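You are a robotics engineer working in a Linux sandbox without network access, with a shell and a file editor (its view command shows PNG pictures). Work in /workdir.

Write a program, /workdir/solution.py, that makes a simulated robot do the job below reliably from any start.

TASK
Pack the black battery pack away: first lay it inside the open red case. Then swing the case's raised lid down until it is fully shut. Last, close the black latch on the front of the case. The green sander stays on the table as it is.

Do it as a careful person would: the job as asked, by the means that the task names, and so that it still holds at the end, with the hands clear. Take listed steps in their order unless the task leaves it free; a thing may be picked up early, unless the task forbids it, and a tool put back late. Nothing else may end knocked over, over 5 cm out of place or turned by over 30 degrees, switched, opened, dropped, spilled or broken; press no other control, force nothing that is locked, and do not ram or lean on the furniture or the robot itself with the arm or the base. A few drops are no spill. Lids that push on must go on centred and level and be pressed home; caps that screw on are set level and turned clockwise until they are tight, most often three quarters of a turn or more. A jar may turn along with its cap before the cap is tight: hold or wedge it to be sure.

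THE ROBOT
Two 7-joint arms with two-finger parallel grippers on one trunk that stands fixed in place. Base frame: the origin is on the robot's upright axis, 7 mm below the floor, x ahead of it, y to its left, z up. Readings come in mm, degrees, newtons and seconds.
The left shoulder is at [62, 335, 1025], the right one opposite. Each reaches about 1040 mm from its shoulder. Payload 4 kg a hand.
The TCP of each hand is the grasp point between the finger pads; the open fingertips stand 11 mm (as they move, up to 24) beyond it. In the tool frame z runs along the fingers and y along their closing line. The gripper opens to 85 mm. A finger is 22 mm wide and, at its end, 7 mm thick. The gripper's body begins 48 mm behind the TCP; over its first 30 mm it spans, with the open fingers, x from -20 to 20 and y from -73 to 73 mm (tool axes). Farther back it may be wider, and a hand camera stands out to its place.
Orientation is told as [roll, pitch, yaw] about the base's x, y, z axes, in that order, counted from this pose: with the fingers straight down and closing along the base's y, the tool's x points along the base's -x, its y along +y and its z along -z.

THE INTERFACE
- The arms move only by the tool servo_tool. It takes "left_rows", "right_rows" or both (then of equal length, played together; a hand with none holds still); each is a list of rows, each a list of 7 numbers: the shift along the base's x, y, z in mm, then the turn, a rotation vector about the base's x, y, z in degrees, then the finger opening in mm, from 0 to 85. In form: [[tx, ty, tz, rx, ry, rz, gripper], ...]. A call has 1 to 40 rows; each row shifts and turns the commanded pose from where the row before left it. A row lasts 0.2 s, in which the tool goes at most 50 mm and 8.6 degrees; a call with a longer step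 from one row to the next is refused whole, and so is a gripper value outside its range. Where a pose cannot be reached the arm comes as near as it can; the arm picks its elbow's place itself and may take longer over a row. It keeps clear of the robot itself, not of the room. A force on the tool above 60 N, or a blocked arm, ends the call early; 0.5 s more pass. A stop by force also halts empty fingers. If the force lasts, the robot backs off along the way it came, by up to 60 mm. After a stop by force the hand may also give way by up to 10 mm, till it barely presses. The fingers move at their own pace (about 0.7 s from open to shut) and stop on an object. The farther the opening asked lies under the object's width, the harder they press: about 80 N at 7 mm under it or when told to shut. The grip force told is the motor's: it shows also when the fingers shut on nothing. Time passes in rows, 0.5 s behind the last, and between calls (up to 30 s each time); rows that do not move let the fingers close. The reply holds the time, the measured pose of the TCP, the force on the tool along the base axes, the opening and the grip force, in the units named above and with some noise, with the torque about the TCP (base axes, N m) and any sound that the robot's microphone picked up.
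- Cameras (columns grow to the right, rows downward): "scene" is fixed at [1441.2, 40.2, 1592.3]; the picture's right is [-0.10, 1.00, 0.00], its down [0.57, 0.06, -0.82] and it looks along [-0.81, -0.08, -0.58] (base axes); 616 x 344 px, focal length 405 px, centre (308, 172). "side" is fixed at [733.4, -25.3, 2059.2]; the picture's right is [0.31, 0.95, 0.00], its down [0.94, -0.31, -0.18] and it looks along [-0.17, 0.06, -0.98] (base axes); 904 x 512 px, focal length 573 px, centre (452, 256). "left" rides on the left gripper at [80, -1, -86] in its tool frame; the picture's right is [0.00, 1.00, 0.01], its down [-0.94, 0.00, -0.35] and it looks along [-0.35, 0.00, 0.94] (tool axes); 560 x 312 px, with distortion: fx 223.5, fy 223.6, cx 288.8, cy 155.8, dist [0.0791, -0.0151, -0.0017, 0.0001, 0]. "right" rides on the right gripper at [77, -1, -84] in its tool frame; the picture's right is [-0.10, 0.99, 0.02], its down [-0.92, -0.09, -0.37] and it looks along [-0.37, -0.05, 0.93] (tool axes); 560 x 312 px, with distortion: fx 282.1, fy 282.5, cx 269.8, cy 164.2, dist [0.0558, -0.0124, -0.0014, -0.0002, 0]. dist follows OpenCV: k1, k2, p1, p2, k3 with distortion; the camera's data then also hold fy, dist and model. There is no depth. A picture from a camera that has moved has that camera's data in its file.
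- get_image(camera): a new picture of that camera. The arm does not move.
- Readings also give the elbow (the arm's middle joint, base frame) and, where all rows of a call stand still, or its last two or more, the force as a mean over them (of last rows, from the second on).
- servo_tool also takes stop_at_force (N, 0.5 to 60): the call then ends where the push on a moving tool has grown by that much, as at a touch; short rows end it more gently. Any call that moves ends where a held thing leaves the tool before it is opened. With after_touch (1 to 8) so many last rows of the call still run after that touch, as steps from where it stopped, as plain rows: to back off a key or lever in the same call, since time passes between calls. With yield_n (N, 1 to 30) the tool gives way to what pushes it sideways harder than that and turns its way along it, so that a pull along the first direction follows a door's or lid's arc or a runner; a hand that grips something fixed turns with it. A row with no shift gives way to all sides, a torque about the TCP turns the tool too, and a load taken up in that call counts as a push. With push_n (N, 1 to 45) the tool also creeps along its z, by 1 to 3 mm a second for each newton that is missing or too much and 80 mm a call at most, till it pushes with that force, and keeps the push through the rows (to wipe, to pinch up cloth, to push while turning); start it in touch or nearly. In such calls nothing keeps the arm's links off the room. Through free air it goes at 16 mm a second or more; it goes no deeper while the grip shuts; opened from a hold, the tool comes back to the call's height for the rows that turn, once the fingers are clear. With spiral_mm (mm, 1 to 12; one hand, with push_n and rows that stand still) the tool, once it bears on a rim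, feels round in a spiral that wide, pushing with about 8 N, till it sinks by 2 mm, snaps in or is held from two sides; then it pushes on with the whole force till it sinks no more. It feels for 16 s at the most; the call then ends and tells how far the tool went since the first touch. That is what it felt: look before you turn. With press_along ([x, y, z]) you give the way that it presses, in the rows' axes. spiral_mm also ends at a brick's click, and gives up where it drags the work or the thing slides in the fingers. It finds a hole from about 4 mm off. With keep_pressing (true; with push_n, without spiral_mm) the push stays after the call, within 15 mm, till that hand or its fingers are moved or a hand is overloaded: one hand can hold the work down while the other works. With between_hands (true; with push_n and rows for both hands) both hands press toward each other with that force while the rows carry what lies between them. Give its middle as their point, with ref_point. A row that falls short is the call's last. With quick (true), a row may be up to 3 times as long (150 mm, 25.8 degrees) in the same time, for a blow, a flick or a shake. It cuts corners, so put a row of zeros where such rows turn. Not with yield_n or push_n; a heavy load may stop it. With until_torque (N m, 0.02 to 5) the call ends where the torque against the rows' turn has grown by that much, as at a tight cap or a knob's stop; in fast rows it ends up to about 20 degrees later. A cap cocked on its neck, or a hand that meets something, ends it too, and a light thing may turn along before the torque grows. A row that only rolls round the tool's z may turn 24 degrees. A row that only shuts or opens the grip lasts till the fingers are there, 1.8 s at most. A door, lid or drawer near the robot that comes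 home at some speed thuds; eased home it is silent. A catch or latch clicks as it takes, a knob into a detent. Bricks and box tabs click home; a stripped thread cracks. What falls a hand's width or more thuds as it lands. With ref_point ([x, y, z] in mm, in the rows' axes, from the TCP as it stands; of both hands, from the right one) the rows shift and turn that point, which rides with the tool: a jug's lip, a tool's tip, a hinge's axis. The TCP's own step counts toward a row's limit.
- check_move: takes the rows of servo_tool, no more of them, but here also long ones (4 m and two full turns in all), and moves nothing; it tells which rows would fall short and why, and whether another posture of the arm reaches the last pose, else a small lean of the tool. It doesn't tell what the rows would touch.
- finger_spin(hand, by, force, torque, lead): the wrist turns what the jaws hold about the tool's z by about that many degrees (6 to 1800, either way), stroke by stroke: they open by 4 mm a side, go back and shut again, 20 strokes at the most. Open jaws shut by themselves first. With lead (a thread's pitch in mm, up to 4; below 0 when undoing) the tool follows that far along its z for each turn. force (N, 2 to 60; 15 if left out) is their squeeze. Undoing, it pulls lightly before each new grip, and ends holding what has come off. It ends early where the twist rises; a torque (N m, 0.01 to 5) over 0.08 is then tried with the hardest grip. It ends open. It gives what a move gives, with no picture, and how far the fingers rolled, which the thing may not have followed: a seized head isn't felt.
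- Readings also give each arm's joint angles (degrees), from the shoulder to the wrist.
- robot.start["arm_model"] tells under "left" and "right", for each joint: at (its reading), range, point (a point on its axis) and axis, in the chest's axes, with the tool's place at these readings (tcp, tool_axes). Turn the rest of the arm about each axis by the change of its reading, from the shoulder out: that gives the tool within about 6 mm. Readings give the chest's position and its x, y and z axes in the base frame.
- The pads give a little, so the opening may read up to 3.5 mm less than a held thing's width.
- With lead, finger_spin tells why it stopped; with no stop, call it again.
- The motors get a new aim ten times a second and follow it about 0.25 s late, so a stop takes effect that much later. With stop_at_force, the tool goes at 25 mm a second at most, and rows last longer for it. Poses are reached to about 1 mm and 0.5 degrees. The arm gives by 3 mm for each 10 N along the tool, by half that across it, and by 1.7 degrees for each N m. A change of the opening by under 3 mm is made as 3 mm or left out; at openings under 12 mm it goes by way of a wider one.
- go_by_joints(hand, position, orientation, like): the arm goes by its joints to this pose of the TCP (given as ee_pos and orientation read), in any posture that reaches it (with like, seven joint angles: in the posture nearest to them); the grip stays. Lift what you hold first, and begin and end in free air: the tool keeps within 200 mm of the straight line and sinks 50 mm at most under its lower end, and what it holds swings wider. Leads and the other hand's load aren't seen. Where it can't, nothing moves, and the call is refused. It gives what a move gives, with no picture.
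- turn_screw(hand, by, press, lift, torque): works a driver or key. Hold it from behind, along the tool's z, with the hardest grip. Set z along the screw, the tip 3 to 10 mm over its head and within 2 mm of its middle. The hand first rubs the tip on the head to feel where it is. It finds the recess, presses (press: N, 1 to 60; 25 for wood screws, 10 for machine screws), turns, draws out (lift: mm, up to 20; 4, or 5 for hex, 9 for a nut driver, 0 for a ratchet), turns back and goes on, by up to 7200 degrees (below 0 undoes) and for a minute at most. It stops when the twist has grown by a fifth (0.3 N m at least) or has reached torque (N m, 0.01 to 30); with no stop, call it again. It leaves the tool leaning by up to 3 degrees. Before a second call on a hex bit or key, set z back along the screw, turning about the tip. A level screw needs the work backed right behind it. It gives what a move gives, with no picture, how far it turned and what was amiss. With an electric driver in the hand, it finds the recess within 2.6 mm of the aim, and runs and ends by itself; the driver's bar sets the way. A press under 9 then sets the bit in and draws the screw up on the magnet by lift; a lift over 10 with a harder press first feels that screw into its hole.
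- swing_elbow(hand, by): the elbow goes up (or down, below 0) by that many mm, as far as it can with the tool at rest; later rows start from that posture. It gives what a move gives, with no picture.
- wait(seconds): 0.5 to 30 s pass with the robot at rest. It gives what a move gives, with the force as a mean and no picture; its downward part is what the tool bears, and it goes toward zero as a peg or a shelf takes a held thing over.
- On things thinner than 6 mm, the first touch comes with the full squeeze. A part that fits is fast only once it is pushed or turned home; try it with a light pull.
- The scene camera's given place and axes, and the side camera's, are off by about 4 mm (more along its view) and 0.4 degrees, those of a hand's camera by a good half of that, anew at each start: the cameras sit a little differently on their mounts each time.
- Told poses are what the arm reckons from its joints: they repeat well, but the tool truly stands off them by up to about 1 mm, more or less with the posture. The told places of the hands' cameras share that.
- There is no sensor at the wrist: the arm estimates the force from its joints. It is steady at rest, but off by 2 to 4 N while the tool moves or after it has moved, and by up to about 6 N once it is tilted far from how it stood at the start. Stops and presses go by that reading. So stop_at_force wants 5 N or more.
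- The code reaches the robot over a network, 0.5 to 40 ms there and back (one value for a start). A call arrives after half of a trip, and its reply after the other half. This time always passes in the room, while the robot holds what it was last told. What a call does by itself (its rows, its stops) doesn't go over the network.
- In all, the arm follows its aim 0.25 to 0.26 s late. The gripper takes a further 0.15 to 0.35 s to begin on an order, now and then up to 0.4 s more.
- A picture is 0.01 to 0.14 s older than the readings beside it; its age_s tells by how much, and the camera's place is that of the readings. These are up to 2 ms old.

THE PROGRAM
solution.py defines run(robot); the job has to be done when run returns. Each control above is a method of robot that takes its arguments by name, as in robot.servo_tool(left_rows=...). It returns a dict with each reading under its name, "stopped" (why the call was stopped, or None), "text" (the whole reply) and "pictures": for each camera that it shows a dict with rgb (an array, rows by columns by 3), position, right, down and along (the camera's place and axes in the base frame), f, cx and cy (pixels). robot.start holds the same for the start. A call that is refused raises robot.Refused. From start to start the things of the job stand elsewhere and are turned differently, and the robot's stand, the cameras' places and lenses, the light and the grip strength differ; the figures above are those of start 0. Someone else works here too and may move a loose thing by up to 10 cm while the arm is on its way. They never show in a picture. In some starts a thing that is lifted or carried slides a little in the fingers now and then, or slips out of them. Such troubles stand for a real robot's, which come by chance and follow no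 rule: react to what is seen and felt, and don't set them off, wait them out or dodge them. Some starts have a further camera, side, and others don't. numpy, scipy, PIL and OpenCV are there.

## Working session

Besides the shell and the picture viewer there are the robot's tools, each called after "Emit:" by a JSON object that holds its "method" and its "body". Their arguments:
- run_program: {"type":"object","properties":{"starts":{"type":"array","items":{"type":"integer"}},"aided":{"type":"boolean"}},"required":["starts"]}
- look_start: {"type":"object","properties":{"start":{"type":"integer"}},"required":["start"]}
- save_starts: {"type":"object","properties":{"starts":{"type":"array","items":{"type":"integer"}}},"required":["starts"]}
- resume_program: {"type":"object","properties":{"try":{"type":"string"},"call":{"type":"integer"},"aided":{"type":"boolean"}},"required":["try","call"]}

Start 0 reads:
time: 0.0
left_ee_pos: [349.1, 140.6, 1244.5]
left_orientation: [0.0, 0.0, 0.1]
left_wrist_force: [0.0, 0.0, 0.0]
left_torque: [0.0, 0.0, 0.0]
left_finger_gap: 85.1
left_grasp_force: 0.1
left_joint angles: [26.1, 7.3, -8.7, 61.9, 1.2, 110.8, 145.7]
left_elbow: [110.1, 311.9, 1441.8]
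right_ee_pos: [354.4, -125.8, 1268.4]
right_orientation: [0.0, 0.0, 0.1]
right_wrist_force: [0.0, 0.0, 0.0]
right_torque: [0.0, 0.0, 0.0]
right_finger_gap: 85.1
right_grasp_force: 0.1
right_joint angles: [31.0, 10.7, -5.1, 53.0, 1.1, 116.4, 144.6]
right_elbow: [129.0, -295.0, 1437.9]
chest position: [0.0, -0.1, 1024.8]
chest axes: [[1.0, 0.0, 0.0], [0.0, 1.0, 0.0], [0.0, 0.0, 1.0]]
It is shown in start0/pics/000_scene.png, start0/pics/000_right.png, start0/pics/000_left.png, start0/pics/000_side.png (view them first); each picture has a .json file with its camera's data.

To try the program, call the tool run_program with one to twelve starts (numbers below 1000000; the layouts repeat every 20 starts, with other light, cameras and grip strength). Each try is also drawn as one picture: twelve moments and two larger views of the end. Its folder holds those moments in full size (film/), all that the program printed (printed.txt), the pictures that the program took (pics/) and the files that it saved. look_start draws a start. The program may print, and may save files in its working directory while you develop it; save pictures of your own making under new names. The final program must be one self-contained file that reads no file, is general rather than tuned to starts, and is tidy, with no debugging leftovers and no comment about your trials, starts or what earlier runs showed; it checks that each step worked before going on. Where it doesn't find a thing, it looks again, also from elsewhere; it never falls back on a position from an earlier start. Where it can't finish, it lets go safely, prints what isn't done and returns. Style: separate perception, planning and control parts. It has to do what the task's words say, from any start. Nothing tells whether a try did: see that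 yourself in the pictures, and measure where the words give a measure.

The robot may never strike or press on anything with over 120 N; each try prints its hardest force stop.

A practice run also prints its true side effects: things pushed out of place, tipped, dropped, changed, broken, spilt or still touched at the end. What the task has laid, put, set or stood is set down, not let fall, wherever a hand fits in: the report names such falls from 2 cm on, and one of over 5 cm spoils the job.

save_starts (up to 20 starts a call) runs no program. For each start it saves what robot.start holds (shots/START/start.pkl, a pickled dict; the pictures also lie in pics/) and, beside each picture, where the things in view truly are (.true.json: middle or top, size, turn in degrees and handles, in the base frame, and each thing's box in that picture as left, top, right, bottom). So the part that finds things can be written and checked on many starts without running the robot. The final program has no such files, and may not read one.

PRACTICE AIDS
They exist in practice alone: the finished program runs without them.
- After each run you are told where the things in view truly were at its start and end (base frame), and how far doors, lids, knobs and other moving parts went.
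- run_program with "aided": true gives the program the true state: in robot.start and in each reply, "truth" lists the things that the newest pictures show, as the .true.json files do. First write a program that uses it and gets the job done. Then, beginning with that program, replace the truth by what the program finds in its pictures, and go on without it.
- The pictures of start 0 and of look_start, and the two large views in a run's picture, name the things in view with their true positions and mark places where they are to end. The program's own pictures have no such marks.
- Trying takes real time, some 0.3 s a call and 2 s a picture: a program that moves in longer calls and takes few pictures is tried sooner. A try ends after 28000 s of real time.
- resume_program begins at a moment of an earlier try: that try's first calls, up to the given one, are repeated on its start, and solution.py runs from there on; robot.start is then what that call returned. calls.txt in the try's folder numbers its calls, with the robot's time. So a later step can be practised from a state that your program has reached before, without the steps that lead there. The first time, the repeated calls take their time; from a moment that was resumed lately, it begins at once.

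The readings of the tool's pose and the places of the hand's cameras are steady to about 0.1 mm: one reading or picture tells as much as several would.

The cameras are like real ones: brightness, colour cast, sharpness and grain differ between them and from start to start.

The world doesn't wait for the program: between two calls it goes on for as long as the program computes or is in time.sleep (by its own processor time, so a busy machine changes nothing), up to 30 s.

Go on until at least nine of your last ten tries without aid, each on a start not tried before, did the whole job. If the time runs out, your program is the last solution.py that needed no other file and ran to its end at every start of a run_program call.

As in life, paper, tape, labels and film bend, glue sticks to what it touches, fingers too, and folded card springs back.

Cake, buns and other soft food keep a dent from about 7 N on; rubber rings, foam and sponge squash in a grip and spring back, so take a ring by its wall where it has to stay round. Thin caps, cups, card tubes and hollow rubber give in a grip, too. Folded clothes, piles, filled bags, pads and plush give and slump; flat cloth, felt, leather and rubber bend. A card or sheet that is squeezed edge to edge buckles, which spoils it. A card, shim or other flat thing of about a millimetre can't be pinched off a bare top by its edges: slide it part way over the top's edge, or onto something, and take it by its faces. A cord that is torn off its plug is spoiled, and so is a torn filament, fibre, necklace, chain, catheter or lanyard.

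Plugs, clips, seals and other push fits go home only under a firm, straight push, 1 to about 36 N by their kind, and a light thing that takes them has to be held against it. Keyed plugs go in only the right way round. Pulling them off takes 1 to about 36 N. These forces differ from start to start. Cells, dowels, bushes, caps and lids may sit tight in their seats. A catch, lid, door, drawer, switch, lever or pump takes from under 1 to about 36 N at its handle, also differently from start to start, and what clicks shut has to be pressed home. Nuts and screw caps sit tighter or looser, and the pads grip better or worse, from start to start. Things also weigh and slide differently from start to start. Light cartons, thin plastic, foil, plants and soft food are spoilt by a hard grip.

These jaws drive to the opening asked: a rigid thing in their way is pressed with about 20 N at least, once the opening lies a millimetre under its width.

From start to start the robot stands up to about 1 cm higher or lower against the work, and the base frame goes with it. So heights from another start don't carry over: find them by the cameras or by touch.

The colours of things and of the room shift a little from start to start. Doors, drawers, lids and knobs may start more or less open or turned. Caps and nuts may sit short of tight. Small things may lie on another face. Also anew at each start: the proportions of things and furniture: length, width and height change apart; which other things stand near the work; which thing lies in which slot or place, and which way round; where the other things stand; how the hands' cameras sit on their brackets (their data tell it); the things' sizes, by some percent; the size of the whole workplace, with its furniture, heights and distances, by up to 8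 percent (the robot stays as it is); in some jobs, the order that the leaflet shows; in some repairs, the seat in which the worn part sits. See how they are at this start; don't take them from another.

```bash
cd /workdir && ls -laR . | head -50 && cat start0/pics/*.json | head -150; nproc; free -g; python3 -V
```

```text
.:
total 16
drwxr-xr-x  4 agent agent 4096 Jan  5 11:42 .
drwxr-xr-x 22 root  root  4096 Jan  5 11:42 ..
drwxr-xr-x  2 agent agent 4096 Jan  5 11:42 pics
drwxr-xr-x  3 agent agent 4096 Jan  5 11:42 start0

./pics:
total 8
drwxr-xr-x 2 agent agent 4096 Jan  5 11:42 .
drwxr-xr-x 4 agent agent 4096 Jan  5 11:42 ..

./start0:
total 12
drwxr-xr-x 3 agent agent 4096 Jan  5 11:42 .
drwxr-xr-x 4 agent agent 4096 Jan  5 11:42 ..
drwxr-xr-x 2 agent agent 4096 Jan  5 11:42 pics

./start0/pics:
total 1348
drwxr-xr-x 2 agent agent   4096 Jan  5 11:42 .
drwxr-xr-x 3 agent agent   4096 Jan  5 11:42 ..
-rw-r--r-- 1 agent agent    273 Jan  1  1970 000_left.json
-rw-r--r-- 1 agent agent 234216 Jan  1  1970 000_left.png
-rw-r--r-- 1 agent agent    279 Jan  1  1970 000_right.json
-rw-r--r-- 1 agent agent 240938 Jan  1  1970 000_right.png
-rw-r--r-- 1 agent agent    196 Jan  1  1970 000_scene.json
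-rw-r--r-- 1 agent agent 312425 Jan  1  1970 000_scene.png
-rw-r--r-- 1 agent agent    193 Jan  1  1970 000_side.json
-rw-r--r-- 1 agent agent 558950 Jan  1  1970 000_side.png
{"position": [268.8, 140.4, 1330.5], "right": [-0.004, 1.0, -0.0045], "down": [0.9347, 0.0054, 0.3555], "along": [0.3555, -0.0027, -0.9347], "f": 223.5, "cx": 288.8, "cy": 155.8, "fy": 223.6, "dist": [0.0791, -0.0151, -0.0017, 0.0001, 0], "model": "radial", "age_s": 0.034}{"position": [278.2, -126.2, 1352.6], "right": [0.1039, 0.9944, -0.0155], "down": [0.9223, -0.0905, 0.3757], "along": [0.3722, -0.0534, -0.9266], "f": 282.1, "cx": 269.8, "cy": 164.2, "fy": 282.5, "dist": [0.0558, -0.0124, -0.0014, -0.0002, 0], "model": "radial", "age_s": 0.023}{"position": [1441.2, 40.2, 1592.3], "right": [-0.0982, 0.9952, 0.0], "down": [0.5737, 0.0566, -0.8171], "along": [-0.8132, -0.0802, -0.5765], "f": 404.9, "cx": 308.0, "cy": 172.0, "age_s": 0.122}{"position": [733.4, -25.3, 2059.2], "right": [0.3115, 0.9502, 0.0], "down": [0.9353, -0.3066, -0.1765], "along": [-0.1677, 0.055, -0.9843], "f": 572.7, "cx": 452.0, "cy": 256.0, "age_s": 0.07}2
               total        used        free      shared  buff/cache   available
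Mem:               3           0           3           0           0           3
Swap:              0           0           0
Python 3.13.15
```

View /workdir/start0/pics/000_scene.png

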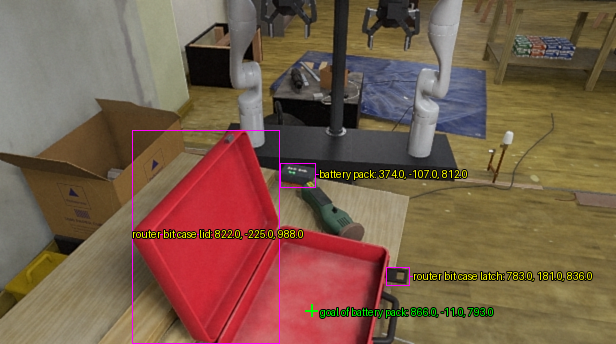

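View /workdir/start0/pics/000_side.png

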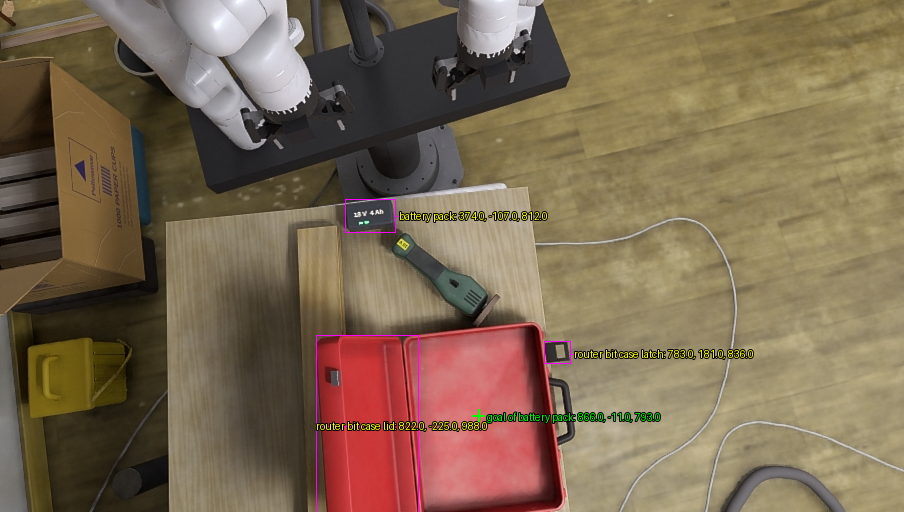

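View /workdir/start0/pics/000_left.png

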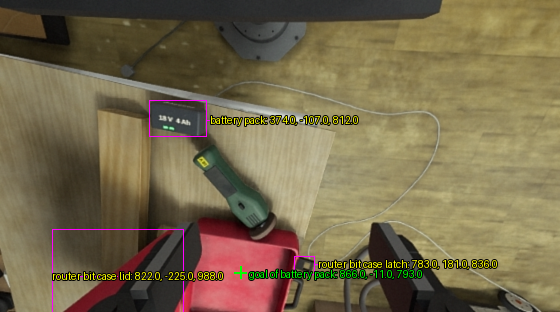

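View /workdir/start0/pics/000_right.png

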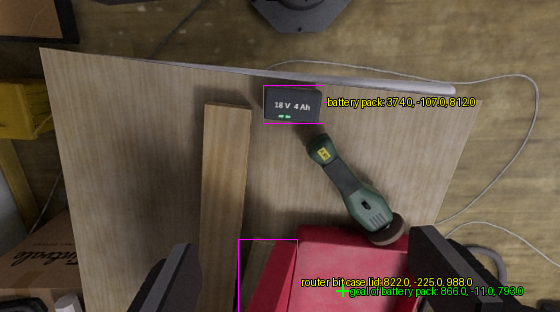

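Emit:
{"method": "save_starts", "body": {"starts": [0,1,2,3,4,5,6,7,8,9,10,11,12,13,14,15,16,17,18,19]}}

```text
shots/0: start.pkl, pics/000_scene.true.json, pics/000_right.true.json, pics/000_left.true.json, pics/000_side.true.json
shots/1: start.pkl, pics/000_scene.true.json, pics/000_right.true.json, pics/000_left.true.json, pics/000_side.true.json
shots/2: start.pkl, pics/000_scene.true.json, pics/000_right.true.json, pics/000_left.true.json, pics/000_side.true.json
shots/3: start.pkl, pics/000_scene.true.json, pics/000_right.true.json, pics/000_left.true.json, pics/000_side.true.json
shots/4: start.pkl, pics/000_scene.true.json, pics/000_right.true.json, pics/000_left.true.json, pics/000_side.true.json
shots/5: start.pkl, pics/000_scene.true.json, pics/000_right.true.json, pics/000_left.true.json, pics/000_side.true.json
shots/6: start.pkl, pics/000_scene.true.json, pics/000_right.true.json, pics/000_left.true.json, pics/000_side.true.json
shots/7: start.pkl, pics/000_scene.true.json, pics/000_right.true.json, pics/000_left.true.json, pics/000_side.true.json
shots/8: start.pkl, pics/000_scene.true.json, pics/000_right.true.json, pics/000_left.true.json, pics/000_side.true.json
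shots/9: start.pkl, pics/000_scene.true.json, pics/000_right.true.json, pics/000_left.true.json, pics/000_side.true.json
shots/10: start.pkl, pics/000_scene.true.json, pics/000_right.true.json, pics/000_left.true.json, pics/000_side.true.json
shots/11: start.pkl, pics/000_scene.true.json, pics/000_right.true.json, pics/000_left.true.json, pics/000_side.true.json
shots/12: start.pkl, pics/000_scene.true.json, pics/000_right.true.json, pics/000_left.true.json, pics/000_side.true.json
shots/13: start.pkl, pics/000_scene.true.json, pics/000_right.true.json, pics/000_left.true.json, pics/000_side.true.json
shots/14: start.pkl, pics/000_scene.true.json, pics/000_right.true.json, pics/000_left.true.json, pics/000_side.true.json
shots/15: start.pkl, pics/000_scene.true.json, pics/000_right.true.json, pics/000_left.true.json, pics/000_side.true.json
shots/16: start.pkl, pics/000_scene.true.json, pics/000_right.true.json, pics/000_left.true.json, pics/000_side.true.json
shots/17: start.pkl, pics/000_scene.true.json, pics/000_right.true.json, pics/000_left.true.json, pics/000_side.true.json
shots/18: start.pkl, pics/000_scene.true.json, pics/000_right.true.json, pics/000_left.true.json, pics/000_side.true.json
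shots/19: start.pkl, pics/000_scene.true.json, pics/000_right.true.json, pics/000_left.true.json, pics/000_side.true.json
```

```bash
cd /workdir && ls shots/0 shots/0/pics; cat shots/0/pics/*.true.json; echo; python3 -c "
import pickle,numpy as np
s=pickle.load(open('shots/0/start.pkl','rb'))
for k,v in s.items():
    if k=='pictures':
        for c,p in v.items(): print(c,{a:(b.shape if hasattr(b,'shape') else b) for a,b in p.items()})
    else: print(k,v)
"; pip list 2>/dev/null
```

```text
shots/0:
pics
start.pkl

shots/0/pics:
000_left.json
000_left.png
000_left.true.json
000_right.json
000_right.png
000_right.true.json
000_scene.json
000_scene.png
000_scene.true.json
000_side.json
000_side.png
000_side.true.json
{"time_s": 0.0, "things": [{"name": "battery pack", "centre": [374.0, -107.0, 812.0], "size": [104.0, 58.0, 50.0], "yaw": 79.0, "tilt": 0, "foot_top_z": [787.0, 837.0], "box": [149, 100, 206, 136]}, {"name": "red router bit case", "top": [866.0, -11.0, 793.0], "size": [333.0, 250.0], "yaw": 168.0}, {"name": "router bit case lid", "centre": [822.0, -225.0, 988.0], "handles": [[819.0, -243.0, 1133.0]], "moves": "turns", "axis": [0.98, -0.2, 0.0], "pivot": [837.0, -154.0, 856.0], "now": 105.0, "shut_open": [0.0, 105.0], "box": [52, 229, 183, 321]}, {"name": "router bit case latch", "centre": [783.0, 181.0, 836.0], "handles": [[788.0, 203.0, 839.0]], "moves": "turns", "axis": [-0.98, 0.2, 0.0], "pivot": [780.0, 163.0, 833.0], "now": 80.0, "shut_open": [0.0, 80.0], "box": [294, 256, 314, 274]}]}{"time_s": 0.0, "things": [{"name": "battery pack", "centre": [374.0, -107.0, 812.0], "size": [104.0, 58.0, 50.0], "yaw": 79.0, "tilt": 0, "foot_top_z": [787.0, 837.0], "box": [263, 85, 323, 123]}, {"name": "red router bit case", "top": [866.0, -11.0, 793.0], "size": [333.0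, 250.0], "yaw": 168.0}, {"name": "router bit case lid", "centre": [822.0, -225.0, 988.0], "handles": [[819.0, -243.0, 1133.0]], "moves": "turns", "axis": [0.98, -0.2, 0.0], "pivot": [837.0, -154.0, 856.0], "now": 105.0, "shut_open": [0.0, 105.0], "box": [238, 239, 297, 328]}, {"name": "router bit case latch", "centre": [783.0, 181.0, 836.0], "handles": [[788.0, 203.0, 839.0]], "moves": "turns", "axis": [-0.98, 0.2, 0.0], "pivot": [780.0, 163.0, 833.0], "now": 80.0, "shut_open": [0.0, 80.0]}]}{"time_s": 0.0, "things": [{"name": "battery pack", "centre": [374.0, -107.0, 812.0], "size": [104.0, 58.0, 50.0], "yaw": 79.0, "tilt": 0, "foot_top_z": [787.0, 837.0], "box": [280, 163, 315, 187]}, {"name": "red router bit case", "top": [866.0, -11.0, 793.0], "size": [333.0, 250.0], "yaw": 168.0}, {"name": "router bit case lid", "centre": [822.0, -225.0, 988.0], "handles": [[819.0, -243.0, 1133.0]], "moves": "turns", "axis": [0.98, -0.2, 0.0], "pivot": [837.0, -154.0, 856.0], "now": 105.0, "shut_open": [0.0, 105.0], "box": [132, 130, 279, 343]}, {"name": "router bit case latch", "centre": [783.0, 181.0, 836.0], "handles": [[788.0, 203.0, 839.0]], "moves": "turns", "axis": [-0.98, 0.2, 0.0], "pivot": [780.0, 163.0, 833.0], "now": 80.0, "shut_open": [0.0, 80.0], "box": [386, 267, 409, 285]}]}{"time_s": 0.0, "things": [{"name": "battery pack", "centre": [374.0, -107.0, 812.0], "size": [104.0, 58.0, 50.0], "yaw": 79.0, "tilt": 0, "foot_top_z": [787.0, 837.0], "box": [345, 199, 395, 232]}, {"name": "red router bit case", "top": [866.0, -11.0, 793.0], "size": [333.0, 250.0], "yaw": 168.0}, {"name": "router bit case lid", "centre": [822.0, -225.0, 988.0], "handles": [[819.0, -243.0, 1133.0]], "moves": "turns", "axis": [0.98, -0.2, 0.0], "pivot": [837.0, -154.0, 856.0], "now": 105.0, "shut_open":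 [0.0, 105.0], "box": [316, 335, 418, 512]}, {"name": "router bit case latch", "centre": [783.0, 181.0, 836.0], "handles": [[788.0, 203.0, 839.0]], "moves": "turns", "axis": [-0.98, 0.2, 0.0], "pivot": [780.0, 163.0, 833.0], "now": 80.0, "shut_open": [0.0, 80.0], "box": [544, 341, 570, 363]}]}
stopped None
text time: 0.0
left_ee_pos: [349.1, 140.6, 1244.5]
left_orientation: [0.0, 0.0, 0.1]
left_wrist_force: [0.0, 0.0, 0.0]
left_torque: [0.0, 0.0, 0.0]
left_finger_gap: 85.1
left_grasp_force: 0.1
left_joint angles: [26.1, 7.3, -8.7, 61.9, 1.2, 110.8, 145.7]
left_elbow: [110.1, 311.9, 1441.8]
right_ee_pos: [354.4, -125.8, 1268.4]
right_orientation: [0.0, 0.0, 0.1]
right_wrist_force: [0.0, 0.0, 0.0]
right_torque: [0.0, 0.0, 0.0]
right_finger_gap: 85.1
right_grasp_force: 0.1
right_joint angles: [31.0, 10.7, -5.1, 53.0, 1.1, 116.4, 144.6]
right_elbow: [129.0, -295.0, 1437.9]
chest position: [0.0, -0.1, 1024.8]
chest axes: [[1.0, 0.0, 0.0], [0.0, 1.0, 0.0], [0.0, 0.0, 1.0]]
time 0.0
left_ee_pos [349.1, 140.6, 1244.5]
left_orientation [0.0, 0.0, 0.1]
left_wrist_force [0.0, 0.0, 0.0]
left_torque [0.0, 0.0, 0.0]
left_finger_gap 85.1
left_grasp_force 0.1
left_joint angles [26.1, 7.3, -8.7, 61.9, 1.2, 110.8, 145.7]
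left_elbow [110.1, 311.9, 1441.8]
right_ee_pos [354.4, -125.8, 1268.4]
right_orientation [0.0, 0.0, 0.1]
right_wrist_force [0.0, 0.0, 0.0]
right_torque [0.0, 0.0, 0.0]
right_finger_gap 85.1
right_grasp_force 0.1
right_joint angles [31.0, 10.7, -5.1, 53.0, 1.1, 116.4, 144.6]
right_elbow [129.0, -295.0, 1437.9]
chest position [0.0, -0.1, 1024.8]
chest axes [[1.0, 0.0, 0.0], [0.0, 1.0, 0.0], [0.0, 0.0, 1.0]]
scene {'position': (3,), 'right': (3,), 'down': (3,), 'along': (3,), 'f': 404.9, 'cx': 308.0, 'cy': 172.0, 'age_s': 0.122, 'rgb': (344, 616, 3)}
right {'position': (3,), 'right': (3,), 'down': (3,), 'along': (3,), 'f': 282.1, 'cx': 269.8, 'cy': 164.2, 'fy': 282.5, 'dist': (5,), 'model': 'radial', 'age_s': 0.023, 'rgb': (312, 560, 3)}
left {'position': (3,), 'right': (3,), 'down': (3,), 'along': (3,), 'f': 223.5, 'cx': 288.8, 'cy': 155.8, 'fy': 223.6, 'dist': (5,), 'model': 'radial', 'age_s': 0.034, 'rgb': (312, 560, 3)}
side {'position': (3,), 'right': (3,), 'down': (3,), 'along': (3,), 'f': 572.7, 'cx': 452.0, 'cy': 256.0, 'age_s': 0.07, 'rgb': (512, 904, 3)}
arm_model {'left': {'at': [26.11, 7.34, -8.66, 61.94, 1.2, 110.77, 145.66], 'range': [[-175.0, 175.0], [-126.0, 126.0], [-175.0, 175.0], [2.0, 145.0], [-175.0, 175.0], [-117.0, 117.0], [-175.0, 175.0]], 'point': [[60.0, 330.0, -128.4], [62.4, 334.8, 0.0], [89.3, 328.7, 208.7], [109.8, 311.7, 417.4], [267.2, 196.7, 491.6], [348.9, 140.8, 529.2], [348.9, 140.6, 361.8]], 'axis': [[0.0, 0.0, -1.0], [0.4401, 0.898, 0.0], [0.1147, -0.0562, 0.9918], [0.5691, 0.822, -0.0192], [0.7725, -0.5265, 0.3552], [0.5631, 0.8264, 0.0004], [0.0008, -0.0001, -1.0]], 'slides': [False, False, False, False, False, False, False], 'tcp': [349.0, 140.6, 219.7], 'tool_axes': [[-1.0, -0.0012, -0.0008], [-0.0012, 1.0, -0.0001], [0.0008, -0.0001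, -1.0]]}, 'right': {'at': [30.98, 10.67, -5.08, 53.02, 1.08, 116.36, 144.61], 'range': [[-175.0, 175.0], [-126.0, 126.0], [-175.0, 175.0], [2.0, 145.0], [-175.0, 175.0], [-117.0, 117.0], [-175.0, 175.0]], 'point': [[60.0, -330.0, -128.4], [62.8, -334.6, 0.0], [99.4, -320.0, 206.7], [129.1, -294.8, 413.6], [277.4, -181.2, 506.2], [354.5, -125.9, 553.2], [354.5, -125.9, 385.8]], 'axis': [[0.0, 0.0, 1.0], [-0.5148, 0.8573, 0.0], [-0.1587, -0.0953, -0.9827], [-0.5873, 0.8092, 0.0164], [-0.7295, -0.5205, -0.4439], [-0.5806, 0.8142, -0.0005], [-0.0001, 0.0005, 1.0]], 'slides': [False, False, False, False, False, False, False], 'tcp': [354.5, -125.9, 243.7], 'tool_axes': [[-1.0, -0.0018, -0.0001], [-0.0018, 1.0, -0.0005], [0.0001, -0.0005, -1.0]]}}
```

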